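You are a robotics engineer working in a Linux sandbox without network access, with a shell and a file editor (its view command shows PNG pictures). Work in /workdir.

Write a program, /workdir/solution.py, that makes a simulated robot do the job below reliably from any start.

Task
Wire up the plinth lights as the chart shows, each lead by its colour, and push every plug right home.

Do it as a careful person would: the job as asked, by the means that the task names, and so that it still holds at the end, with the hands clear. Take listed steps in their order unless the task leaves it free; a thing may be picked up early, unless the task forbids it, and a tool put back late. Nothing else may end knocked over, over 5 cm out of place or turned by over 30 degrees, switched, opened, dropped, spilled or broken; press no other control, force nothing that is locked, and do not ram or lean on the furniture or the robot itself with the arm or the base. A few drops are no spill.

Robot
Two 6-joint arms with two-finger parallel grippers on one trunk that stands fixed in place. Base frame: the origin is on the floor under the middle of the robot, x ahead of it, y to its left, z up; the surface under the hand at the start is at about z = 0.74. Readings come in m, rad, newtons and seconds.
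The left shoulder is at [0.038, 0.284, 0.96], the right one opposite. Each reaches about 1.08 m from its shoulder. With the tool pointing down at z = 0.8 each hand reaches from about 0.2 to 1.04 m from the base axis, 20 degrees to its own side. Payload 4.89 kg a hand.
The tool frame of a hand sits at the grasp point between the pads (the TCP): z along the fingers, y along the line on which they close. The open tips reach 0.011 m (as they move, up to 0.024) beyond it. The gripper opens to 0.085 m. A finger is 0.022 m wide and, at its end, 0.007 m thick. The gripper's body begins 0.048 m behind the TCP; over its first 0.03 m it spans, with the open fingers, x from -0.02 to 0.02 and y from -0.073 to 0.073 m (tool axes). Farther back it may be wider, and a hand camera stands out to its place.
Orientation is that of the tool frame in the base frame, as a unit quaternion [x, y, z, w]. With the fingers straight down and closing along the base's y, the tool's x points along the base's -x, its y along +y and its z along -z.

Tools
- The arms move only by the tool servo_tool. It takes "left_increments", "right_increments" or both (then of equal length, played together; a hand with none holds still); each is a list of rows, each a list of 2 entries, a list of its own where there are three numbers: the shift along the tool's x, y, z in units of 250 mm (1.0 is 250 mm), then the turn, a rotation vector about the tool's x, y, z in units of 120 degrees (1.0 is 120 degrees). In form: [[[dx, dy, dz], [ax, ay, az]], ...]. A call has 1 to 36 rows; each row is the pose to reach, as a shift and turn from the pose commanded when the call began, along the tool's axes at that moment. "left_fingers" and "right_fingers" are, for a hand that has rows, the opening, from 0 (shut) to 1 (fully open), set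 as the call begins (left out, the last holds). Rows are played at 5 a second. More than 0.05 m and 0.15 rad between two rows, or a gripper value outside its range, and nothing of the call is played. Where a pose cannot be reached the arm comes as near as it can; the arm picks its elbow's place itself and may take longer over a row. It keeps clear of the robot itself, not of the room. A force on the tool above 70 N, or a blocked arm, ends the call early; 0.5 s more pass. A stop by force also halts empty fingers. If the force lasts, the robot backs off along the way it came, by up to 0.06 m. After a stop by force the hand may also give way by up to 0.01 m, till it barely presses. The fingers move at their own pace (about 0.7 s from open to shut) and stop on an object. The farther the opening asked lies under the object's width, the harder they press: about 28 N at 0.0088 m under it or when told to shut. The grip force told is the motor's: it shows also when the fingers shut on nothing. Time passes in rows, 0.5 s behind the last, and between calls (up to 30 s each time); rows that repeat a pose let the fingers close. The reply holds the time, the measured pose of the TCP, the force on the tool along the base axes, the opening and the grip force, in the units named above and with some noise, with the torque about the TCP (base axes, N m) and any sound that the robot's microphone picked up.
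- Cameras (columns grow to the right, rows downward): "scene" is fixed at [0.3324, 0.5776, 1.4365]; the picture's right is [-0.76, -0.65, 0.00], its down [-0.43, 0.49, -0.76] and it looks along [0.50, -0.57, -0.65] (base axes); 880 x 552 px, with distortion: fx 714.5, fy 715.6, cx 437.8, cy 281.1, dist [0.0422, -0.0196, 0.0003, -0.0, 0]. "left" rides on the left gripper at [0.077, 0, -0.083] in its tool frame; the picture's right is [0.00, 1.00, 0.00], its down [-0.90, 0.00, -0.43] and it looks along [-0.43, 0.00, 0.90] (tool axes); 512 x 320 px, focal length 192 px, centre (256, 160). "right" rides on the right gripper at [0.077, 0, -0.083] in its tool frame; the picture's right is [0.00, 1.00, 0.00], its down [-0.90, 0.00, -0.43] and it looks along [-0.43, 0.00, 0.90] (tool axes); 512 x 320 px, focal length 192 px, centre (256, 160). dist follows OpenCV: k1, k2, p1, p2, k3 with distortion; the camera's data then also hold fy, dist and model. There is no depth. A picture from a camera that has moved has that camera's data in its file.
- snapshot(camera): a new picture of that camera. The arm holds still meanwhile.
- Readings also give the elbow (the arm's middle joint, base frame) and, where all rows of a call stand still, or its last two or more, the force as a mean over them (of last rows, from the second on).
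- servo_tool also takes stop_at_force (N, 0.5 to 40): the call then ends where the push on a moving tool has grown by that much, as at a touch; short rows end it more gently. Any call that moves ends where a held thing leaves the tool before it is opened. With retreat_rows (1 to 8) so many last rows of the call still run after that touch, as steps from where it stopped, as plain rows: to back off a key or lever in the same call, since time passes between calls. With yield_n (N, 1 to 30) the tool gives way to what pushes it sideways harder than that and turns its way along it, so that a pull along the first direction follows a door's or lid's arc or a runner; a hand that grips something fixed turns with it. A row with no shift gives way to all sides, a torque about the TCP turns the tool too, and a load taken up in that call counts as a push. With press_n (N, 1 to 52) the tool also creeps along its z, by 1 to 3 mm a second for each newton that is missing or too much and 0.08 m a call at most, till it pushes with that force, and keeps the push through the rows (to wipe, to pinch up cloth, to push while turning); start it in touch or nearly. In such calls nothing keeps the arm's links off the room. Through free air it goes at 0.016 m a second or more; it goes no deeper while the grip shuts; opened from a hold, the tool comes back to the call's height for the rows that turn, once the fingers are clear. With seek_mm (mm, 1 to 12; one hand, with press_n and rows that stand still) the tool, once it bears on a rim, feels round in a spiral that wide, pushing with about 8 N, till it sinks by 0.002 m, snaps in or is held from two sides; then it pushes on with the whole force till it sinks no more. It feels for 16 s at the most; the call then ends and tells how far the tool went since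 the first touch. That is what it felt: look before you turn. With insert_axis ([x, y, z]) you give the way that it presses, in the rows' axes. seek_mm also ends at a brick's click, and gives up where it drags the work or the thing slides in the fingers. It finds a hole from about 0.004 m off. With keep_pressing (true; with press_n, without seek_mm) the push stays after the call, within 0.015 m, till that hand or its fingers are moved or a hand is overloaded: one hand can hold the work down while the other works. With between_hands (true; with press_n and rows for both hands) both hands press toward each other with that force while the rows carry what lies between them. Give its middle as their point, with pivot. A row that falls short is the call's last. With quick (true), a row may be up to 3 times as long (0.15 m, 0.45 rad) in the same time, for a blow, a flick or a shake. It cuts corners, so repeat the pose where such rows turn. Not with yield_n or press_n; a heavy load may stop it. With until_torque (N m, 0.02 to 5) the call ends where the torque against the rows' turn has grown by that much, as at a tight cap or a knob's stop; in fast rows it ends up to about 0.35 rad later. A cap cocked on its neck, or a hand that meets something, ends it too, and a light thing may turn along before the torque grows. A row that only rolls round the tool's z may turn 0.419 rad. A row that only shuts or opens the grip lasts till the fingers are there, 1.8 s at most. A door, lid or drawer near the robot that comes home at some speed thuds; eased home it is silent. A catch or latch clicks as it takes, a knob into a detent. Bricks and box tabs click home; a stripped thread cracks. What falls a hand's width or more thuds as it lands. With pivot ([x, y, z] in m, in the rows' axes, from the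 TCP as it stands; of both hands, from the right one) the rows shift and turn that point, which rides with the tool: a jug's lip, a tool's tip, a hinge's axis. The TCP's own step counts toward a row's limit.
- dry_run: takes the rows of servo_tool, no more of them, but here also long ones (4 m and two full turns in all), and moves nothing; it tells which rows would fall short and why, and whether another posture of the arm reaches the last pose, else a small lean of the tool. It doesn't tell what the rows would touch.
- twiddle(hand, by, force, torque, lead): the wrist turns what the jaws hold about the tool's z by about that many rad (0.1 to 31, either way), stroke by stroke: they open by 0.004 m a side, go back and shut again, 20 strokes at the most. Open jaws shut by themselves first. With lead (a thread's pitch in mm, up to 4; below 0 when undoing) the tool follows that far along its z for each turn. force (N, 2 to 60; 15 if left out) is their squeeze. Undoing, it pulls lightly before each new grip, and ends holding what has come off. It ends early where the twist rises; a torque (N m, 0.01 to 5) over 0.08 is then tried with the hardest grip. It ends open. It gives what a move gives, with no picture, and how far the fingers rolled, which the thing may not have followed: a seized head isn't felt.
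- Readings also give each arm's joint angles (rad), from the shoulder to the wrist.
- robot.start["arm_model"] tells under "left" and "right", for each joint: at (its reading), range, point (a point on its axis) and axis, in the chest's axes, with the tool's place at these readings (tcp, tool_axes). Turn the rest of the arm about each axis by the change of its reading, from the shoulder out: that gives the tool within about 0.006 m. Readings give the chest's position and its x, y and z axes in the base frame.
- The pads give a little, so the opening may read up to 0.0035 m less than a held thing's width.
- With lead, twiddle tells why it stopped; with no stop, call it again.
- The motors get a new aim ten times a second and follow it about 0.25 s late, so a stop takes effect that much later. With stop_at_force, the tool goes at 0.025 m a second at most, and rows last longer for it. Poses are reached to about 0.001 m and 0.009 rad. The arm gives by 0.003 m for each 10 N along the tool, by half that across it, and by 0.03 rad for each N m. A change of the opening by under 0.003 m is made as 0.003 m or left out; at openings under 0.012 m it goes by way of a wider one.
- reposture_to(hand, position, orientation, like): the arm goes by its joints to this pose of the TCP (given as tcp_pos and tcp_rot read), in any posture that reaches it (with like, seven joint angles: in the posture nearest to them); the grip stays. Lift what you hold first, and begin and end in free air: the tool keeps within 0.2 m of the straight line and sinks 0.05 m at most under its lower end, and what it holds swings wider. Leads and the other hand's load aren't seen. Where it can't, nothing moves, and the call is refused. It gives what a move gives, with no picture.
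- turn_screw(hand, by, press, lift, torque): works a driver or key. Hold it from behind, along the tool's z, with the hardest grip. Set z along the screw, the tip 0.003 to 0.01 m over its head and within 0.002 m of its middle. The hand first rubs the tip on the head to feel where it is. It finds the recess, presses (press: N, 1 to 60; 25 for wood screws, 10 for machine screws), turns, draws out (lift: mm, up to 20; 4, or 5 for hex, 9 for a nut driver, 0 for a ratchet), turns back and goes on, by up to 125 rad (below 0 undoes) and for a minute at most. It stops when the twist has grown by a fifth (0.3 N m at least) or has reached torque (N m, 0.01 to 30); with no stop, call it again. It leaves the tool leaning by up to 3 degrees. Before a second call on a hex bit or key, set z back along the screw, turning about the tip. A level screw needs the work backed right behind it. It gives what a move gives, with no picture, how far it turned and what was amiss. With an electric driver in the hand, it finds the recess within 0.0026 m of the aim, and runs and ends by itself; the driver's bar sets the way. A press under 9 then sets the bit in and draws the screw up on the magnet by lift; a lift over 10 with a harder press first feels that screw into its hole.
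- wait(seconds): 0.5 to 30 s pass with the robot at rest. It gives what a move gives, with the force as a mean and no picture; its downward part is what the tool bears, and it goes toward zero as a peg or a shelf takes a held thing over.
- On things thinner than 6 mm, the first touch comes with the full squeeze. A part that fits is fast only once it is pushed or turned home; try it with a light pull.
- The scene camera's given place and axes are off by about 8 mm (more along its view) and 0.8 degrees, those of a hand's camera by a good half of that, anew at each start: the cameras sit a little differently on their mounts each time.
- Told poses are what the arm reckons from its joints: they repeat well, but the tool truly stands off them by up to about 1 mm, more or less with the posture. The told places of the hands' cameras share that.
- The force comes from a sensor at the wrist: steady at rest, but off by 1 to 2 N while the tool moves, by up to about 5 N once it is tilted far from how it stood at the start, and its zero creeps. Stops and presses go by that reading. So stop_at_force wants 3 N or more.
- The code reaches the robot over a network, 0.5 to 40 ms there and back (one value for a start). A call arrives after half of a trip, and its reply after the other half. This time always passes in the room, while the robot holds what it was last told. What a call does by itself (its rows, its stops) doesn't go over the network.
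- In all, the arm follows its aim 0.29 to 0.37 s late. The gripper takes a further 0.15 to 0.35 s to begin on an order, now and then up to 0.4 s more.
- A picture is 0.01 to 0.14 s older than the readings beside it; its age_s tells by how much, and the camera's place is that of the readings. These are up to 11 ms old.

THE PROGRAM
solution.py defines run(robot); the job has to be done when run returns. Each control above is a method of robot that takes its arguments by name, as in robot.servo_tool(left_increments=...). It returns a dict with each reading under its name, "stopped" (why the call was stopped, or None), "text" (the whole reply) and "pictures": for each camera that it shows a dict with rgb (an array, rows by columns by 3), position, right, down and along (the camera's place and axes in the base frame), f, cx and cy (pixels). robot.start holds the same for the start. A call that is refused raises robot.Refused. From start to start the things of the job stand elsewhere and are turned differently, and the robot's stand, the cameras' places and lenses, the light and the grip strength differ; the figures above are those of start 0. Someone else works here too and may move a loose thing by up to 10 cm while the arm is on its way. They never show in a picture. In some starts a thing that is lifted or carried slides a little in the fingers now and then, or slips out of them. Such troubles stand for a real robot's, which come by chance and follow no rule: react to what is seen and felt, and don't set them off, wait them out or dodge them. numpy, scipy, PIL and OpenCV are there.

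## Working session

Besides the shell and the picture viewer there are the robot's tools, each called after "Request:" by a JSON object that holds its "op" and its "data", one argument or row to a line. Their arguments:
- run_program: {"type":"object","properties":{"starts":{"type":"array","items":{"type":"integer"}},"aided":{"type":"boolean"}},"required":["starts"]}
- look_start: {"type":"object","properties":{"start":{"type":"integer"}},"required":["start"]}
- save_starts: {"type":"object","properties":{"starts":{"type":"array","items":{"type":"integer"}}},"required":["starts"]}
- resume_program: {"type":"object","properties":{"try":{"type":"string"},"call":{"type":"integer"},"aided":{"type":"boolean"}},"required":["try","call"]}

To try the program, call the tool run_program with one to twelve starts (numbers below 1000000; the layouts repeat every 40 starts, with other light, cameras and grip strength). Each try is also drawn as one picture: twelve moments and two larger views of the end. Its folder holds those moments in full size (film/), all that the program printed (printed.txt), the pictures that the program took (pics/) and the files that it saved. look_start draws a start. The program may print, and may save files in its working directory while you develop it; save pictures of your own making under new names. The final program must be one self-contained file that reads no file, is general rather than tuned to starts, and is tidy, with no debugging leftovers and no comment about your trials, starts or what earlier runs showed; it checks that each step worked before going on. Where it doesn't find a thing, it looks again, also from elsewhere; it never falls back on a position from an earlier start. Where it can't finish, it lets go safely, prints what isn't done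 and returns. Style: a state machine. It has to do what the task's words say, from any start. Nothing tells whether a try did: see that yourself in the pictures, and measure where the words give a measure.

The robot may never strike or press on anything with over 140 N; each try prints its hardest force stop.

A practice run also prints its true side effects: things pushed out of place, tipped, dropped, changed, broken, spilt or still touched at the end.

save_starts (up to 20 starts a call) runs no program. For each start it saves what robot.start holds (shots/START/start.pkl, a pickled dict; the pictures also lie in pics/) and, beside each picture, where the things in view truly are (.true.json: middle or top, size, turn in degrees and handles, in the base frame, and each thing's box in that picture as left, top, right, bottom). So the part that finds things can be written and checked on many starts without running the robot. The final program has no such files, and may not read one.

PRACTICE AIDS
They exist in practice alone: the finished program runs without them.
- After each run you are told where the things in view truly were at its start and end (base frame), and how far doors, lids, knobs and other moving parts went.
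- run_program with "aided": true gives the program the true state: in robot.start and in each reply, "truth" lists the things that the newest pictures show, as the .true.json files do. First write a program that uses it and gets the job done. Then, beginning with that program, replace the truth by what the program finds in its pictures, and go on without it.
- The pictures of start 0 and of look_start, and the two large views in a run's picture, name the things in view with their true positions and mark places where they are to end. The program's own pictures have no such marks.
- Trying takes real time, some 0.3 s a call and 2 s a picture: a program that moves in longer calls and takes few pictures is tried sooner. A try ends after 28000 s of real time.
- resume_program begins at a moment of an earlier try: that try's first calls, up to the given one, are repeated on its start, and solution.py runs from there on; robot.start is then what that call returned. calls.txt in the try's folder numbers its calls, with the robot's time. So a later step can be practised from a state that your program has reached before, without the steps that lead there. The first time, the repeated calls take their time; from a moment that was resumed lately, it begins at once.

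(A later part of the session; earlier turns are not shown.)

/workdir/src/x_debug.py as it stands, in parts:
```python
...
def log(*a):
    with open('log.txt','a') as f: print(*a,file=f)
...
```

Request:
{"op": "run_program", "data": {
  "starts": [0,1,2,3,4,9,14,15],
  "aided": true
}}

```text
start 0: the program ran to its end; ended at 692 s after 422 calls; force stops 0; side effects: none; picture: runs/010_start0/film.png
truly, at the start (base frame, m): black lead middle [0.629, 0.1, 0.744]; black plug middle [0.745, 0.123, 0.746], turned -98.0 degrees; black plug middle [0.72, 0.023, 0.747], turned -112.0 degrees; white lead middle [0.707, 0.292, 0.743]; white plug middle [0.783, 0.36, 0.746], turned -69.0 degrees; white plug middle [0.809, 0.293, 0.746], turned -69.0 degrees; yellow lead middle [0.711, -0.127, 0.743]; yellow plug middle [0.805, -0.104, 0.746], turned -91.0 degrees; yellow plug middle [0.804, -0.176, 0.746], turned -91.0 degrees; red lead middle [0.699, 0.027, 0.743]; red plug middle [0.801, 0.066, 0.746], turned -95.0 degrees; red plug middle [0.809, -0.009, 0.746], turned -89.0 degrees; blue lead middle [0.679, -0.354, 0.743]; blue plug middle [0.778, -0.344, 0.746], turned -106.0 degrees; blue plug middle [0.758, -0.414, 0.746], turned -106.0 degrees; green lead middle [0.618, -0.166, 0.743]
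truly, at the end (base frame, m): black lead middle [0.745, 0.219, 0.757]; black plug middle [0.842, 0.315, 0.774], turned -90.0 degrees; black plug middle [0.842, 0.124, 0.774], turned -90.0 degrees; white lead middle [0.752, 0.198, 0.758]; white plug middle [0.844, 0.233, 0.774], turned -90.0 degrees; white plug middle [0.844, 0.162, 0.774], turned -90.0 degrees; yellow lead middle [0.752, 0.025, 0.76]; yellow plug middle [0.844, 0.048, 0.774], turned -90.0 degrees; yellow plug middle [0.844, -0.021, 0.774], turned -90.0 degrees; red lead middle [0.744, -0.003, 0.756]; red plug middle [0.842, 0.086, 0.774], turned -90.0 degrees; red plug middle [0.842, -0.094, 0.774], turned -90.0 degrees; blue lead middle [0.757, -0.206, 0.762]; blue plug middle [0.842, -0.146, 0.774], turned -90.0 degrees; blue plug middle [0.842, -0.216, 0.774], turned -90.0 degrees; green lead middle [0.752, -0.295, 0.758]

start 1: the program ran to its end; ended at 661 s after 393 calls; force stops 0; side effects: none; picture: runs/010_start1/film.png
truly, at the start (base frame, m): black lead middle [0.696, 0.201, 0.743]; black plug middle [0.802, 0.24, 0.746], turned -89.0 degrees; black plug middle [0.804, 0.168, 0.746], turned -89.0 degrees; white lead middle [0.66, 0.343, 0.743]; white plug middle [0.761, 0.356, 0.746], turned -104.0 degrees; white plug middle [0.744, 0.286, 0.746], turned -104.0 degrees; yellow lead middle [0.676, -0.043, 0.743]; yellow plug middle [0.771, -0.008, 0.746], turned -91.0 degrees; yellow plug middle [0.77, -0.08, 0.746], turned -91.0 degrees; red lead middle [0.689, 0.075, 0.743]; red plug middle [0.798, 0.104, 0.746], turned -93.0 degrees; red plug middle [0.794, 0.033, 0.746], turned -93.0 degrees; blue lead middle [0.659, -0.248, 0.743]; blue plug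 middle [0.753, -0.251, 0.746], turned -114.0 degrees; blue plug middle [0.74, -0.308, 0.746], turned -113.0 degrees; green lead middle [0.722, -0.174, 0.743]
truly, at the end (base frame, m): black lead middle [0.796, 0.263, 0.758]; black plug middle [0.892, 0.365, 0.774], turned -89.0 degrees; black plug middle [0.892, 0.174, 0.774], turned -90.0 degrees; white lead middle [0.803, 0.264, 0.76]; white plug middle [0.893, 0.283, 0.774], turned -90.0 degrees; white plug middle [0.894, 0.212, 0.774], turned -90.0 degrees; yellow lead middle [0.801, 0.063, 0.758]; yellow plug middle [0.894, 0.098, 0.774], turned -90.0 degrees; yellow plug middle [0.894, 0.029, 0.774], turned -90.0 degrees; red lead middle [0.794, 0.047, 0.756]; red plug middle [0.892, 0.136, 0.774], turned -90.0 degrees; red plug middle [0.892, -0.044, 0.774], turned -90.0 degrees; blue lead middle [0.807, -0.155, 0.762]; blue plug middle [0.892, -0.096, 0.774], turned -90.0 degrees; blue plug middle [0.892, -0.166, 0.774], turned -90.0 degrees; green lead middle [0.802, -0.245, 0.758]

start 2: the program ran to its end; ended at 761 s after 444 calls; force stops 1, the hardest at 83 N; side effects: none; picture: runs/010_start2/film.png
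truly, at the start (base frame, m): black lead middle [0.672, 0.107, 0.744]; black plug middle [0.768, 0.181, 0.746], turned -64.0 degrees; black plug middle [0.778, 0.097, 0.746], turned -71.0 degrees; white lead middle [0.693, 0.35, 0.743]; white plug middle [0.793, 0.365, 0.746], turned -102.0 degrees; white plug middle [0.778, 0.294, 0.746], turned -102.0 degrees; yellow lead middle [0.647, -0.161, 0.743]; yellow plug middle [0.718, -0.086, 0.746], turned -64.0 degrees; yellow plug middle [0.747, -0.152, 0.747], turned -65.0 degrees; red lead middle [0.647, 0.019, 0.743]; red plug middle [0.732, 0.1, 0.746], turned -66.0 degrees; red plug middle [0.758, 0.022, 0.746], turned -67.0 degrees; blue lead middle [0.645, -0.321, 0.743]; blue plug middle [0.742, -0.345, 0.746], turned -125.0 degrees; blue plug middle [0.701, -0.404, 0.746], turned -125.0 degrees; green lead middle [0.665, -0.192, 0.744]
truly, at the end (base frame, m): black lead middle [0.752, 0.212, 0.762]; black plug middle [0.842, 0.124, 0.774], turned -152.0 degrees; black plug middle [0.842, 0.315, 0.773], turned -89.0 degrees; white lead middle [0.752, 0.2, 0.762]; white plug middle [0.844, 0.233, 0.774], turned -90.0 degrees; white plug middle [0.844, 0.162, 0.774], turned -90.0 degrees; yellow lead middle [0.754, -0.002, 0.76]; yellow plug middle [0.844, 0.048, 0.774], turned -89.0 degrees; yellow plug middle [0.844, -0.021, 0.774], turned -90.0 degrees; red lead middle [0.757, -0.035, 0.768]; red plug middle [0.842, 0.085, 0.774], turned -87.0 degrees; red plug middle [0.84, -0.094, 0.773], turned -90.0 degrees; blue lead middle [0.755, -0.199, 0.76]; blue plug middle [0.842, -0.146, 0.774], turned -90.0 degrees; blue plug middle [0.842, -0.216, 0.774], turned -90.0 degrees; green lead middle [0.754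, -0.287, 0.758]

start 3: the program ran to its end; ended at 734 s after 436 calls; force stops 0; side effects: none; picture: runs/010_start3/film.png
truly, at the start (base frame, m): black lead middle [0.696, 0.145, 0.743]; black plug middle [0.799, 0.191, 0.746], turned -84.0 degrees; black plug middle [0.806, 0.119, 0.746], turned -84.0 degrees; white lead middle [0.635, 0.243, 0.743]; white plug middle [0.711, 0.31, 0.746], turned -69.0 degrees; white plug middle [0.736, 0.243, 0.746], turned -69.0 degrees; yellow lead middle [0.698, -0.094, 0.743]; yellow plug middle [0.796, -0.052, 0.746], turned -102.0 degrees; yellow plug middle [0.78, -0.122, 0.746], turned -102.0 degrees; red lead middle [0.691, 0.049, 0.743]; red plug middle [0.802, 0.07, 0.746], turned -98.0 degrees; red plug middle [0.792, -0.001, 0.746], turned -98.0 degrees; blue lead middle [0.603, -0.267, 0.743]; blue plug middle [0.693, -0.226, 0.746], turned -87.0 degrees; blue plug middle [0.698, -0.298, 0.746], turned -87.0 degrees; green lead middle [0.609, -0.119, 0.743]
truly, at the end (base frame, m): black lead middle [0.746, 0.212, 0.758]; black plug middle [0.842, 0.315, 0.774], turned -89.0 degrees; black plug middle [0.842, 0.124, 0.774], turned -90.0 degrees; white lead middle [0.753, 0.212, 0.76]; white plug middle [0.844, 0.233, 0.774], turned -90.0 degrees; white plug middle [0.844, 0.162, 0.774], turned -90.0 degrees; yellow lead middle [0.76, -0.016, 0.757]; yellow plug middle [0.844, 0.047, 0.774], turned -88.0 degrees; yellow plug middle [0.844, -0.021, 0.774], turned -90.0 degrees; red lead middle [0.747, -0.001, 0.754]; red plug middle [0.842, 0.086, 0.774], turned -90.0 degrees; red plug middle [0.842, -0.094, 0.774], turned -91.0 degrees; blue lead middle [0.751, -0.186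, 0.759]; blue plug middle [0.842, -0.146, 0.774], turned -90.0 degrees; blue plug middle [0.842, -0.216, 0.774], turned -90.0 degrees; green lead middle [0.752, -0.299, 0.758]

start 4: the program ran to its end; ended at 645 s after 403 calls; force stops 0; side effects: none; picture: runs/010_start4/film.png
truly, at the start (base frame, m): black lead middle [0.731, 0.221, 0.743]; black plug middle [0.836, 0.272, 0.746], turned -95.0 degrees; black plug middle [0.829, 0.2, 0.746], turned -95.0 degrees; white lead middle [0.643, 0.237, 0.743]; white plug middle [0.738, 0.273, 0.746], turned -90.0 degrees; white plug middle [0.738, 0.201, 0.747], turned -90.0 degrees; yellow lead middle [0.731, -0.068, 0.743]; yellow plug middle [0.816, -0.013, 0.746], turned -78.0 degrees; yellow plug middle [0.831, -0.083, 0.746], turned -78.0 degrees; red lead middle [0.716, 0.116, 0.743]; red plug middle [0.826, 0.144, 0.746], turned -94.0 degrees; red plug middle [0.82, 0.072, 0.746], turned -94.0 degrees; blue lead middle [0.656, -0.209, 0.743]; blue plug middle [0.744, -0.164, 0.746], turned -84.0 degrees; blue plug middle [0.752, -0.235, 0.746], turned -84.0 degrees; green lead middle [0.757, -0.158, 0.743]
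truly, at the end (base frame, m): black lead middle [0.858, 0.246, 0.774]; black plug middle [0.892, 0.365, 0.774], turned -89.0 degrees; black plug middle [0.892, 0.175, 0.774], turned -94.0 degrees; white lead middle [0.8, 0.248, 0.758]; white plug middle [0.894, 0.283, 0.774], turned -90.0 degrees; white plug middle [0.892, 0.212, 0.775], turned -89.0 degrees; yellow lead middle [0.802, 0.051, 0.76]; yellow plug middle [0.894, 0.098, 0.774], turned -90.0 degrees; yellow plug middle [0.894, 0.029, 0.774], turned -90.0 degrees; red lead middle [0.794, 0.053, 0.757]; red plug middle [0.892, 0.136, 0.774], turned -90.0 degrees; red plug middle [0.892, -0.044, 0.774], turned -90.0 degrees; blue lead middle [0.801, -0.131, 0.758]; blue plug middle [0.892, -0.096, 0.774], turned -90.0 degrees; blue plug middle [0.892, -0.166, 0.774], turned -90.0 degrees; green lead middle [0.802, -0.252, 0.758]
Not done: the white plug in CONTROLLER DIM.

start 9: the program ran to its end; ended at 687 s after 394 calls; force stops 0; side effects: none; picture: runs/010_start9/film.png
truly, at the start (base frame, m): black lead middle [0.741, 0.096, 0.743]; black plug middle [0.834, 0.148, 0.746], turned -82.0 degrees; black plug middle [0.858, 0.079, 0.746], turned -84.0 degrees; white lead middle [0.689, 0.332, 0.743]; white plug middle [0.775, 0.385, 0.746], turned -79.0 degrees; white plug middle [0.789, 0.314, 0.746], turned -79.0 degrees; yellow lead middle [0.678, -0.008, 0.743]; yellow plug middle [0.779, -0.018, 0.746], turned -116.0 degrees; yellow plug middle [0.747, -0.082, 0.746], turned -116.0 degrees; red lead middle [0.722, 0.096, 0.745]; red plug middle [0.849, 0.116, 0.746], turned -90.0 degrees; red plug middle [0.803, 0.039, 0.746], turned -95.0 degrees; blue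 lead middle [0.72, -0.378, 0.743]; blue plug middle [0.785, -0.303, 0.746], turned -62.0 degrees; blue plug middle [0.819, -0.366, 0.746], turned -62.0 degrees; green lead middle [0.712, -0.167, 0.743]
truly, at the end (base frame, m): black lead middle [0.804, 0.274, 0.752]; black plug middle [0.892, 0.365, 0.774], turned -89.0 degrees; black plug middle [0.892, 0.174, 0.774], turned -89.0 degrees; white lead middle [0.803, 0.26, 0.757]; white plug middle [0.894, 0.283, 0.774], turned -90.0 degrees; white plug middle [0.894, 0.212, 0.774], turned -90.0 degrees; yellow lead middle [0.801, 0.064, 0.758]; yellow plug middle [0.894, 0.098, 0.774], turned -90.0 degrees; yellow plug middle [0.894, 0.029, 0.774], turned -90.0 degrees; red lead middle [0.811, 0.063, 0.759]; red plug middle [0.877, 0.209, 0.755], turned 14.0 degrees; red plug middle [0.892, -0.044, 0.774], turned -90.0 degrees; blue lead middle [0.801, -0.131, 0.759]; blue plug middle [0.892, -0.096, 0.774], turned -90.0 degrees; blue plug middle [0.892, -0.166, 0.775], turned -91.0 degrees; green lead middle [0.801, -0.249, 0.759]
Not done: the red plug in CONTROLLER LIGHT.

start 14: the program ran to its end; ended at 689 s after 433 calls; force stops 0; side effects: none; picture: runs/010_start14/film.png
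truly, at the start (base frame, m): black lead middle [0.665, 0.128, 0.743]; black plug middle [0.776, 0.175, 0.746], turned -75.0 degrees; black plug middle [0.767, 0.097, 0.746], turned -84.0 degrees; white lead middle [0.637, 0.34, 0.743]; white plug middle [0.737, 0.322, 0.746], turned -121.0 degrees; white plug middle [0.7, 0.26, 0.746], turned -121.0 degrees; yellow lead middle [0.673, -0.087, 0.743]; yellow plug middle [0.771, -0.065, 0.746], turned -98.0 degrees; yellow plug middle [0.761, -0.136, 0.746], turned -98.0 degrees; red lead middle [0.695, 0.037, 0.743]; red plug middle [0.809, 0.049, 0.746], turned -92.0 degrees; red plug middle [0.792, -0.016, 0.746], turned -104.0 degrees; blue lead middle [0.699, -0.377, 0.743]; blue plug middle [0.774, -0.312, 0.746], turned -70.0 degrees; blue plug middle [0.798, -0.379, 0.746], turned -70.0 degrees; green lead middle [0.681, -0.259, 0.743]
truly, at the end (base frame, m): black lead middle [0.745, 0.22, 0.757]; black plug middle [0.842, 0.315, 0.774], turned -90.0 degrees; black plug middle [0.842, 0.124, 0.774], turned -90.0 degrees; white lead middle [0.751, 0.195, 0.76]; white plug middle [0.844, 0.233, 0.774], turned -90.0 degrees; white plug middle [0.844, 0.162, 0.774], turned -90.0 degrees; yellow lead middle [0.751, 0.013, 0.758]; yellow plug middle [0.844, 0.048, 0.774], turned -90.0 degrees; yellow plug middle [0.844, -0.021, 0.774], turned -90.0 degrees; red lead middle [0.744, -0.003, 0.756]; red plug middle [0.842, 0.086, 0.774], turned -90.0 degrees; red plug middle [0.842, -0.094, 0.774], turned -90.0 degrees; blue lead middle [0.744, -0.224, 0.754]; blue plug middle [0.842, -0.146, 0.774], turned -88.0 degrees; blue plug middle [0.801, -0.342, 0.746], turned -132.0 degrees; green lead middle [0.751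, -0.3, 0.758]
Not done: the blue plug in PLINTH 2 IN.

start 15: the program ran to its end; ended at 721 s after 479 calls; force stops 0; side effects: none; picture: runs/010_start15/film.png
truly, at the start (base frame, m): black lead middle [0.687, 0.232, 0.743]; black plug middle [0.8, 0.219, 0.746], turned -114.0 degrees; black plug middle [0.769, 0.155, 0.746], turned -115.0 degrees; white lead middle [0.663, 0.315, 0.744]; white plug middle [0.759, 0.351, 0.746], turned -88.0 degrees; white plug middle [0.758, 0.28, 0.746], turned -91.0 degrees; yellow lead middle [0.752, -0.087, 0.743]; yellow plug middle [0.815, -0.015, 0.746], turned -62.0 degrees; yellow plug middle [0.856, -0.073, 0.746], turned -67.0 degrees; red lead middle [0.737, 0.092, 0.743]; red plug middle [0.85, 0.102, 0.746], turned -104.0 degrees; red plug middle [0.833, 0.032, 0.746], turned -104.0 degrees; blue lead middle [0.76, -0.235, 0.744]; blue plug middle [0.845, -0.183, 0.746], turned -80.0 degrees; blue plug middle [0.858, -0.254, 0.746], turned -80.0 degrees; green lead middle [0.756, -0.18, 0.743]
truly, at the end (base frame, m): black lead middle [0.796, 0.262, 0.758]; black plug middle [0.892, 0.365, 0.774], turned -90.0 degrees; black plug middle [0.892, 0.174, 0.774], turned -90.0 degrees; white lead middle [0.803, 0.261, 0.76]; white plug middle [0.894, 0.283, 0.774], turned -90.0 degrees; white plug middle [0.894, 0.212, 0.774], turned -90.0 degrees; yellow lead middle [0.803, 0.048, 0.76]; yellow plug middle [0.894, 0.098, 0.774], turned -90.0 degrees; yellow plug middle [0.894, 0.029, 0.774], turned -90.0 degrees; red lead middle [0.794, 0.052, 0.757]; red plug middle [0.892, 0.136, 0.774], turned -90.0 degrees; red plug middle [0.892, -0.044, 0.774], turned -90.0 degrees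; blue lead middle [0.791, -0.153, 0.754]; blue plug middle [0.892, -0.096, 0.774], turned -90.0 degrees; blue plug middle [0.862, -0.247, 0.748], turned -116.0 degrees; green lead middle [0.785, -0.207, 0.751]
Not done: the blue plug in PLINTH 2 IN.
Not done: the green plug in PLINTH 3 IN.
```

```bash
cd /workdir && cat > odd.py <<'EOF'
import sys,glob,re
def episodes(d):
    ep=[]
    cur=[]
    for l in open(d+'/log.txt'):
        if l.startswith('survey') and cur: ep.append(cur); cur=[]
        cur.append(l.rstrip())
    return ep+[cur]
if __name__=='__main__':
  full='-v' in sys.argv
  for d in sorted(glob.glob('/workdir/runs/'+sys.argv[1]),key=lambda d:int(d.split('start')[-1])):
    E=episodes(d); print('==',d.split('/')[-1],len(E)-2,'episodes')
    for e in E:
        t='\n'.join(e); st=[l.split('[')[0] for l in e if re.match(r'[a-z_]+\[',l)]
        if 'find_row' in st and st.count('calibrate')==1 and st.count('find_row')==1: continue
        normal=st==['survey','inspect','grasp','carry','enter','push','release'] and 'snap' in t and 'limit' not in t and 'SEEK' not in t and 'Traceback' not in t
        if normal or st[-1:]==['finish'] and 'Traceback' not in t and len(st)<=3: continue
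        if full: print(t); continue
        h=e[0]; i=[l for l in e if l.startswith('inspect')]
        print(' ',re.sub(r'\(.*?s\)|, 6.5|, -0.0, 0.0','',h)[6:],'|',' '.join(st[1:]),'|',' '.join(k for k in('SEEK','limit','snap','left the','Traceback') if k in t),'|',i[0].split('route')[-1] if i and 'route' in i[0] else '')
EOF
python3 odd.py '010_*'; python3 - <<'EOF'
import sys; sys.path.insert(0,'/workdir')
from odd import *
print('\n'.join(episodes('/workdir/runs/010_start1')[3]))
EOF
```

```text
== 010_start0 13 episodes
  [109-114] -> INSPECT  black -> SUPPLY OUT left lean 0.15 plug [-102.0, 122.5] [-30.0] | inspect grasp carry enter put_down release |  |  [[-10, 0, 2], [0, 0, 2]] cost 1.1
== 010_start1 12 episodes
== 010_start2 14 episodes
  [362-367] -> INSPECT  green -> PLINTH 2 OUT right lean 0.15 plug [-112.5, -50.0] [90.0] | inspect grasp carry put_down release |  |  [[20, 0, 5], [0, 0, 5]] cost 5.1
  [386-391] -> INSPECT  green -> PLINTH 2 OUT right lean 0.15 plug [-99.0, -108.5] [50.0] | inspect grasp carry put_down release | limit |  [[44, 0, 5], [44, 0, 5], [0, 0, 5]] cost 5.1
== 010_start3 14 episodes
  [297-302] -> INSPECT  green -> PLINTH 2 OUT right lean 0.15 plug [-120.0, -62.0] [100.0] | inspect grasp release |  |  [[44, -30, 5], [44, 0, 5], [0, 0, 5]] cost 8.2
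  [377-382] -> INSPECT  green -> PLINTH 2 OUT right lean 0.15 plug [-121.5, -87.5] [100.0] | inspect grasp carry enter put_down release |  |  [[-10, 0, 2], [0, 0, 2]] cost 1.1
== 010_start4 12 episodes
  [111-116] -> INSPECT  white -> CONTROLLER DIM left lean 0.15 plug [-103.5, 142.0] [-50.0] | inspect grasp carry enter push release |  |  [[-20, 0, 2], [0, 0, 2]] cost 7.6
== 010_start9 12 episodes
  [175-180] -> INSPECT  red -> CONTROLLER LIGHT left lean 0.15 plug [-63.0, 149.5] [70.0] | inspect grasp release |  |  [[-30, 38, 16], [0, 0, 16], [0, 0, 2]] cost 6.6
  [259-264] -> INSPECT  green -> PLINTH 3 IN right lean 0.15 plug [-120.0, -284.0] [-20.0] | inspect grasp carry enter push release | SEEK snap |  [[0, 0, 2]] cost 0.0
  [356-361] -> INSPECT  blue -> PLINTH 2 IN right lean 0.15 plug [-94.5, -359.0] [-60.0] | inspect grasp carry enter push release | SEEK snap |  [[10, 0, 5], [0, 0, 5]] cost 3.0
== 010_start14 15 episodes
  [265-270] -> INSPECT  green -> PLINTH 3 IN right lean 0.15 plug [-76.5, -267.5] [20.0] | inspect grasp carry enter push release | SEEK snap |  [[0, 0, 2]] cost 0.0
  [329-334] -> INSPECT  blue -> PLINTH 1 OUT right lean 0.15 plug [-81.0, -311.0] [20.0] | inspect grasp carry enter push release | SEEK snap |  [[0, 0, 2]] cost 0.0
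  [363-368] -> INSPECT  blue -> PLINTH 2 IN right lean 0.15 plug [-52.5, -342.5] [-40.0] | inspect release |  | 
  [379-384] -> INSPECT  blue -> PLINTH 2 IN right lean 0.15 plug [-52.5, -342.5] [-40.0] | inspect release |  | 
  [395-400] -> INSPECT  blue -> PLINTH 2 IN right lean 0.15 plug [-52.5, -342.5] [-40.0] | inspect release |  | 
  [411-416] -> INSPECT  blue -> PLINTH 2 IN right lean 0.15 plug [-52.5, -342.5] [-40.0] | inspect release |  | 
== 010_start15 19 episodes
  [47-52] -> INSPECT  black -> SUPPLY OUT left lean 0.15 plug [-106.5, 167.5] [-30.0] | inspect grasp release |  |  [[44, 0, 2], [44, 0, 2], [0, 0, 2]] cost 12.6
  [252-257] -> INSPECT  blue -> PLINTH 2 IN right lean 0.15 plug [-43.5, -297.5] [-30.0] | inspect release |  | 
  [361-366] -> INSPECT  blue -> PLINTH 2 IN right lean 0.15 plug [-43.5, -297.5] [-30.0] | inspect release |  | 
  [377-382] -> INSPECT  green -> PLINTH 3 IN right lean 0.15 plug [-51.0, -266.0] [10.0] | inspect release |  | 
  [393-398] -> INSPECT  blue -> PLINTH 2 IN right lean 0.15 plug [-43.5, -297.5] [-30.0] | inspect release |  | 
  [409-414] -> INSPECT  green -> PLINTH 3 IN right lean 0.15 plug [-51.0, -266.0] [10.0] | inspect release |  | 
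  [425-430] -> INSPECT  blue -> PLINTH 2 IN right lean 0.15 plug [-43.5, -297.5] [-30.0] | inspect release |  | 
  [441-446] -> INSPECT  green -> PLINTH 3 IN right lean 0.15 plug [-51.0, -266.0] [10.0] | inspect release |  | 
  [457-462] -> INSPECT  green -> PLINTH 3 IN right lean 0.15 plug [-51.0, -266.0] [10.0] | inspect release |  | 
survey[80-85] -> INSPECT (3.3s) black -> SUPPLY OUT left lean 0.15 plug [-100.5, 190.0, 6.5] [0.0, -0.0, 0.0]
    93 look true [-103.7, 190.2, 6.3] yaw 1 tilt 90 true-est [-0.6, -0.2, -0.2]
inspect[86-93] -> GRASP (1.7s) plug [-103.9, 190.4, 6.5] [3.6, -0.0, 0.0] misfit 0.20 last 0.07 [-10.9, -1.1] open 0.022 route [[0, 0, 2]] cost 0.0
    94 t=148 tcp [-109.3, 189.9, 75.0] F [0.4, 0.4, 0.1] w 22.5 g 0.0
    95 t=152 tcp [-109.2, 189.8, 26.9] F [0.4, 0.7, -0.1] w 22.5 g 0.1
    96 t=154 tcp [-109.2, 189.8, 26.9] F [0.3, 0.7, 0.0] w 15.1 g 0.0
    97 t=156 tcp [-109.2, 189.8, 26.9] F [0.3, 0.6, -0.1] w 13.2 g 36.5
    98 look true [-103.7, 190.2, 7.3] yaw 4 tilt 90 true-est [0.2, 0.0, 0.8]
grasp[94-98] -> CARRY (0.0s)
    99 t=165 tcp [-65.3, 314.7, 80.4] F [0.2, 0.2, -1.0] w 13.2 g 37.0
    100 look true [-59.8, 315.2, 60.3] yaw 0 tilt 90 true-est [0.0, 0.4, 0.3]
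carry[99-100] -> ENTER (0.0s)
    101 t=167 tcp [-37.2, 315.2, 68.1] F [0.1, 0.8, 0.1] w 12.8 g 36.6
    102 t=169 tcp [-29.1, 314.9, 68.4] F [0.4, 0.8, -0.5] w 12.8 g 36.5  TOUCH
    103 look true [-22.8, 315.2, 48.3] yaw 0 tilt 90 true-est [1.0, 0.3, 0.3]
    104 t=171 tcp [-33.5, 315.0, 68.1] F [1.3, 0.6, -0.3] w 12.8 g 37.1
    105 t=172 tcp [-33.3, 315.0, 54.9] F [0.3, 0.9, -0.1] w 12.8 g 36.8
    106 t=175 tcp [-26.1, 315.0, 54.5] F [1.0, 0.2, 0.5] w 12.8 g 36.6  TOUCH
enter[101-106] -> PUSH (0.0s)
    107 t=179 tcp [-19.4, 315.2, 54.7] F [-1.0, 0.2, 1.4] w 12.8 g 36.9  TOUCH ['heard: snap']
    108 look true [-13.8, 315.2, 34.3] yaw 0 tilt 89 true-est [-0.2, 0.0, 0.1]
push[107-108] -> RELEASE (0.0s)
    109 t=181 tcp [-18.6, 315.7, 53.7] F [0.5, 0.7, 0.0] w 23.9 g 0.1
    110 t=183 tcp [-28.8, 315.2, 124.2] F [0.6, 0.5, -0.7] w 23.9 g 0.1
release[109-110] -> SURVEY (0.0s)
```

```bash
cd /workdir && cat > ep.py <<'EOF'
import sys,glob,re
from odd import episodes
d=glob.glob('/workdir/runs/'+sys.argv[1])[-1]
for n in sys.argv[2:]:
    for e in episodes(d):
        if e[0].startswith(f'survey[{n}-'): print('\n'.join(re.sub(r', -?0.0, -?0.0\]',']',l)[:200] for l in e if not re.match(r'(grasp|carry|enter|push|release|put_down)\[',l)))
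EOF
python3 ep.py 010_start0 109; python3 ep.py 010_start2 362 386; python3 ep.py 010_start3 377;python3 ep.py 010_start4 111; python3 ep.py 010_start9 259
```

```text
survey[109-114] -> INSPECT (3.0s) black -> SUPPLY OUT left lean 0.15 plug [-102.0, 122.5, 6.5] [-30.0]
    122 look true [-107.1, 126.7, 5.7] yaw -27 tilt 90 true-est [-5.6, 5.2, -0.8]
inspect[115-122] -> GRASP (1.5s) plug [-102.1, 122.1, 6.5] [-40.8] misfit 0.20 last 0.17 [-3.2, 4.9] open 0.022 route [[-10, 0, 2], [0, 0, 2]] cost 1.1
    123 t=191 tcp [-113.8, 132.3, 75.0] F [0.7, -0.2, -0.4] w 21.6 g 0.0
    124 t=195 tcp [-106.1, 125.1, 26.7] F [-0.0, 0.5, -0.3] w 21.6 g 0.0
    125 t=197 tcp [-106.1, 125.2, 26.7] F [-0.0, 0.6, -0.2] w 14.8 g 0.1
    126 t=199 tcp [-106.1, 125.2, 26.7] F [0.2, 0.4, -0.2] w 13.2 g 27.9
    127 look true [-107.1, 125.7, 6.7] yaw -41 tilt 90 true-est [-4.9, 3.8, 0.2]
    128 t=210 tcp [-65.7, 315.0, 80.3] F [0.5, -0.9, -0.4] w 13.2 g 27.5
    129 look true [-66.2, 314.7, 59.7] yaw 0 tilt 90 true-est [-5.7, -0.3, -0.4]
    130 t=212 tcp [-36.4, 315.4, 67.4] F [0.0, -0.5, -0.3] w 13.2 g 27.8
    131 t=216 tcp [-22.3, 314.9, 67.2] F [-0.6, -0.6, -0.7] w 13.2 g 28.1  TOUCH
    132 look true [-23.2, 314.7, 46.7] yaw 0 tilt 90 true-est [-6.0, -0.1, -0.3]
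    133 t=218 tcp [-27.4, 315.0, 67.8] F [0.3, -1.0, -0.7] w 12.8 g 27.9
    134 t=223 tcp [-89.7, 314.8, 27.6] F [-0.1, -0.5, 0.3] w 12.8 g 27.7
    135 t=225 tcp [-89.7, 314.8, 27.6] F [0.0, -0.4, 0.5] w 24.0 g 0.2
    136 t=228 tcp [-100.0, 314.6, 124.8] F [0.0, -0.6, -0.5] w 24.0 g 0.1
survey[362-367] -> INSPECT (0.9s) green -> PLINTH 2 OUT right lean 0.15 plug [-112.5, -50.0, 6.5] [90.0]
inspect[368-375] -> GRASP (1.4s) plug [-113.8, -48.5, 6.5] [95.0] misfit 0.12 last 0.11 [0.1, -0.3] open 0.019 route [[20, 0, 5], [0, 0, 5]] cost 5.1
    376 t=642 tcp [-115.3, -33.9, 75.1] F [-0.2, -0.2, 0.6] w 18.7 g 0.0
    377 t=646 tcp [-113.5, -53.9, 30.2] F [0.6, 0.8, 0.0] w 18.4 g 0.1
    378 t=648 tcp [-113.5, -53.9, 30.2] F [0.7, 0.8, 0.2] w 15.0 g 0.1
    379 t=650 tcp [-113.5, -53.9, 30.2] F [0.9, 0.9, 0.2] w 13.3 g 32.5
    381 t=657 tcp [-94.2, -132.8, 82.1] F [3.6, 3.9, -2.1] w 12.9 g 33.2  TOUCH
    383 t=662 tcp [-98.0, -128.6, 33.5] F [1.0, 0.9, 1.9] w 13.3 g 33.1  TOUCH
    384 t=664 tcp [-98.0, -128.5, 33.5] F [0.1, 0.4, 0.6] w 24.1 g 0.0
    385 t=666 tcp [-108.3, -128.6, 124.4] F [0.1, -0.2, -0.6] w 24.1 g 0.1
survey[386-391] -> INSPECT (0.9s) green -> PLINTH 2 OUT right lean 0.15 plug [-99.0, -108.5, 6.5] [50.0]
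inspect[392-399] -> GRASP (1.4s) plug [-99.0, -110.1, 6.5] [51.0] misfit 0.13 last 0.12 [-0.2, -0.4] open 0.022 route [[44, 0, 5], [44, 0, 5], [0, 0, 5]] cost 5.1
    400 t=685 tcp [-75.4, -79.9, 74.8] F [0.1, -0.3, 0.7] w 22.4 g 0.1
    401 t=691 tcp [-102.6, -114.1, 30.7] F [0.8, 0.2, -0.1] w 22.4 g 0.0
    402 t=693 tcp [-102.6, -114.1, 30.6] F [0.7, 0.0, 0.1] w 15.0 g 0.1
    403 t=695 tcp [-102.6, -114.1, 30.6] F [0.6, 0.0, 0.2] w 12.9 g 33.2
    405 t=699 tcp [-95.4, -134.8, 83.1] F [3.9, 4.1, -2.4] w 12.9 g 32.2  TOUCH
    407 t=700 tcp [-95.5, -132.0, 83.6] F [1.1, 1.5, -0.8] w 12.9 g 32.9  TOUCH
    408 t=702 tcp [-95.1, -131.7, 83.7] F [2.7, 2.6, -1.0] w 23.5 g 0.1
    409 t=704 tcp [-101.3, -126.5, 116.1] F [21.0, 16.4, -19.8] w 22.8 g 0.1
    STOP 410 stopped in row 3 (right hand): the force on the tool passed its limit at 83 N (the readings are from after the stop); the commanded pose is now the measured one
survey[377-382] -> INSPECT (0.9s) green -> PLINTH 2 OUT right lean 0.15 plug [-121.5, -87.5, 6.5] [100.0]
inspect[383-390] -> GRASP (1.4s) plug [-122.5, -84.7, 6.5] [99.4] misfit 0.10 last 0.09 [-0.4, 0.3] open 0.022 route [[-10, 0, 2], [0, 0, 2]] cost 1.1
    391 t=648 tcp [-119.8, -100.3, 75.2] F [1.0, -1.0, 0.3] w 22.1 g 0.1
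    392 t=652 tcp [-121.7, -90.5, 26.3] F [1.2, -2.0, 0.3] w 22.1 g 0.0
    393 t=654 tcp [-121.7, -90.6, 26.3] F [1.1, -2.1, 0.3] w 14.7 g 0.1
    394 t=656 tcp [-121.7, -90.6, 26.3] F [1.1, -2.0, 0.2] w 13.1 g 34.5
    396 t=667 tcp [-66.1, -267.3, 80.5] F [0.9, -0.9, 1.0] w 13.1 g 34.1
    398 t=668 tcp [-36.9, -268.2, 68.7] F [0.5, -0.5, 0.1] w 13.1 g 33.8
    399 t=672 tcp [-23.0, -268.2, 68.3] F [-0.2, -1.0, 1.0] w 13.1 g 34.4  TOUCH
    401 t=674 tcp [-28.1, -267.8, 68.0] F [1.4, -1.4, 0.1] w 13.1 g 34.2
    402 t=679 tcp [-90.8, -267.7, 26.7] F [1.1, -1.3, 0.4] w 12.8 g 34.5
    403 t=681 tcp [-90.8, -267.7, 26.7] F [0.9, -1.4, 0.5] w 24.0 g 0.0
    404 t=684 tcp [-101.4, -267.9, 125.2] F [1.1, -1.7, 1.2] w 24.0 g 0.1
survey[111-116] -> INSPECT (3.0s) white -> CONTROLLER DIM left lean 0.15 plug [-103.5, 142.0, 6.5] [-50.0]
    124 look true [-103.5, 140.6, 6.9] yaw -50 tilt 89 true-est [-0.6, -0.1, 0.4]
inspect[117-124] -> GRASP (1.3s) plug [-102.9, 140.6, 6.5] [-50.4] misfit 0.17 last 0.12 [-0.0, -0.3] open 0.019 route [[-20, 0, 2], [0, 0, 2]] cost 7.6
    125 t=190 tcp [-119.1, 160.6, 75.3] F [1.3, -0.4, 0.3] w 19.6 g 0.1
    126 t=194 tcp [-106.0, 144.6, 27.1] F [0.1, -0.1, 0.6] w 19.6 g 0.0
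    127 t=196 tcp [-106.1, 144.7, 27.1] F [0.3, -0.0, 0.8] w 14.5 g 0.0
    128 t=198 tcp [-106.1, 144.7, 27.1] F [0.5, 0.3, 0.6] w 13.3 g 31.1
    129 look true [-101.5, 138.6, 6.9] yaw -51 tilt 88 true-est [1.3, -2.1, 0.4]
    130 t=203 tcp [-65.6, 162.0, 80.3] F [-0.4, -1.1, -0.3] w 13.3 g 30.9
    131 look true [-58.4, 162.7, 59.9] yaw -1 tilt 88 true-est [2.1, 0.7, 0.2]
    132 t=204 tcp [-41.4, 161.7, 69.0] F [-0.6, -0.8, 0.0] w 13.3 g 30.8
    133 t=207 tcp [-35.4, 161.3, 68.5] F [-1.1, -0.3, -0.2] w 13.3 g 30.7  TOUCH
    134 look true [-28.4, 161.6, 47.9] yaw 0 tilt 89 true-est [1.7, 0.4, -0.1]
    135 t=208 tcp [-40.0, 162.2, 68.6] F [0.4, -0.1, 0.0] w 13.3 g 31.1
    136 t=209 tcp [-39.4, 162.8, 55.1] F [-0.3, -0.5, 0.0] w 13.3 g 31.1
    137 t=211 tcp [-39.3, 161.8, 54.1] F [-0.3, 0.1, 0.3] w 13.3 g 30.5
    138 t=214 tcp [-31.6, 161.8, 54.9] F [-4.7, 0.8, 0.4] w 12.8 g 30.9
    139 t=218 tcp [-23.5, 162.1, 54.8] F [-1.7, -0.1, 0.5] w 12.8 g 30.7  TOUCH
    140 t=221 tcp [-21.9, 162.1, 53.9] F [-2.3, -0.2, 0.9] w 13.3 g 30.7  TOUCH
    141 t=225 tcp [-15.2, 162.1, 52.6] F [-35.2, 2.6, 3.9] w 13.3 g 31.1
    142 look true [-16.4, 162.6, 32.9] yaw 0 tilt 91 true-est [-7.7, 0.4, 1.1]
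    143 t=228 tcp [-15.2, 163.4, 52.5] F [-0.3, 2.5, -0.5] w 23.6 g 0.1
    144 t=230 tcp [-16.7, 162.0, 126.2] F [-0.1, -0.3, -0.4] w 24.0 g 0.2
survey[259-264] -> INSPECT (2.0s) green -> PLINTH 3 IN right lean 0.15 plug [-120.0, -284.0, 6.5] [-20.0]
inspect[265-272] -> GRASP (1.3s) plug [-120.4, -283.3, 6.5] [-20.9] misfit 0.11 last 0.10 [0.1, 0.0] open 0.022 route [[0, 0, 2]] cost 0.0
    273 t=457 tcp [-125.6, -281.8, 75.3] F [1.1, 0.5, 0.8] w 22.5 g 0.0
    274 t=461 tcp [-125.7, -281.3, 26.9] F [0.3, -0.6, 1.1] w 22.5 g 0.0
    275 t=463 tcp [-125.7, -281.3, 26.9] F [0.8, 0.0, 0.7] w 15.2 g 0.2
    276 t=465 tcp [-125.7, -281.3, 26.9] F [0.3, 0.1, 1.0] w 12.7 g 34.7
    278 t=471 tcp [-65.3, -338.2, 80.0] F [0.6, 0.7, 0.4] w 12.7 g 34.4
    280 t=473 tcp [-36.9, -337.6, 68.3] F [0.3, -0.4, -0.3] w 12.7 g 34.7
    281 t=476 tcp [-29.4, -338.1, 67.7] F [0.6, 0.4, -0.2] w 12.7 g 34.6  TOUCH
    283 t=477 tcp [-34.2, -337.9, 68.5] F [0.7, -0.1, 0.0] w 12.7 g 34.8
    284 t=478 tcp [-33.2, -337.3, 55.5] F [0.8, 0.3, 0.0] w 12.7 g 35.0
    285 t=480 tcp [-33.6, -338.7, 54.4] F [0.5, -0.2, 0.7] w 12.7 g 34.5
    286 t=481 tcp [-33.2, -338.2, 54.1] F [1.2, 0.7, 0.4] w 12.7 g 35.3
    287 t=484 tcp [-27.5, -337.9, 53.6] F [0.8, 0.0, 0.1] w 12.7 g 34.9  TOUCH
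    288 t=501 tcp [-24.0, -338.6, 55.3] F [-6.1, 4.5, -2.5] w 12.7 g 35.0   SEEK
    289 t=504 tcp [-19.5, -338.5, 55.2] F [-1.3, 0.1, 2.1] w 12.7 g 35.0  TOUCH ['heard: snap']
    291 t=506 tcp [-19.1, -338.4, 54.0] F [0.8, -0.3, 0.4] w 24.0 g 0.0
    292 t=508 tcp [-28.3, -337.9, 124.8] F [0.5, -0.1, 0.0] w 24.0 g 0.0
```

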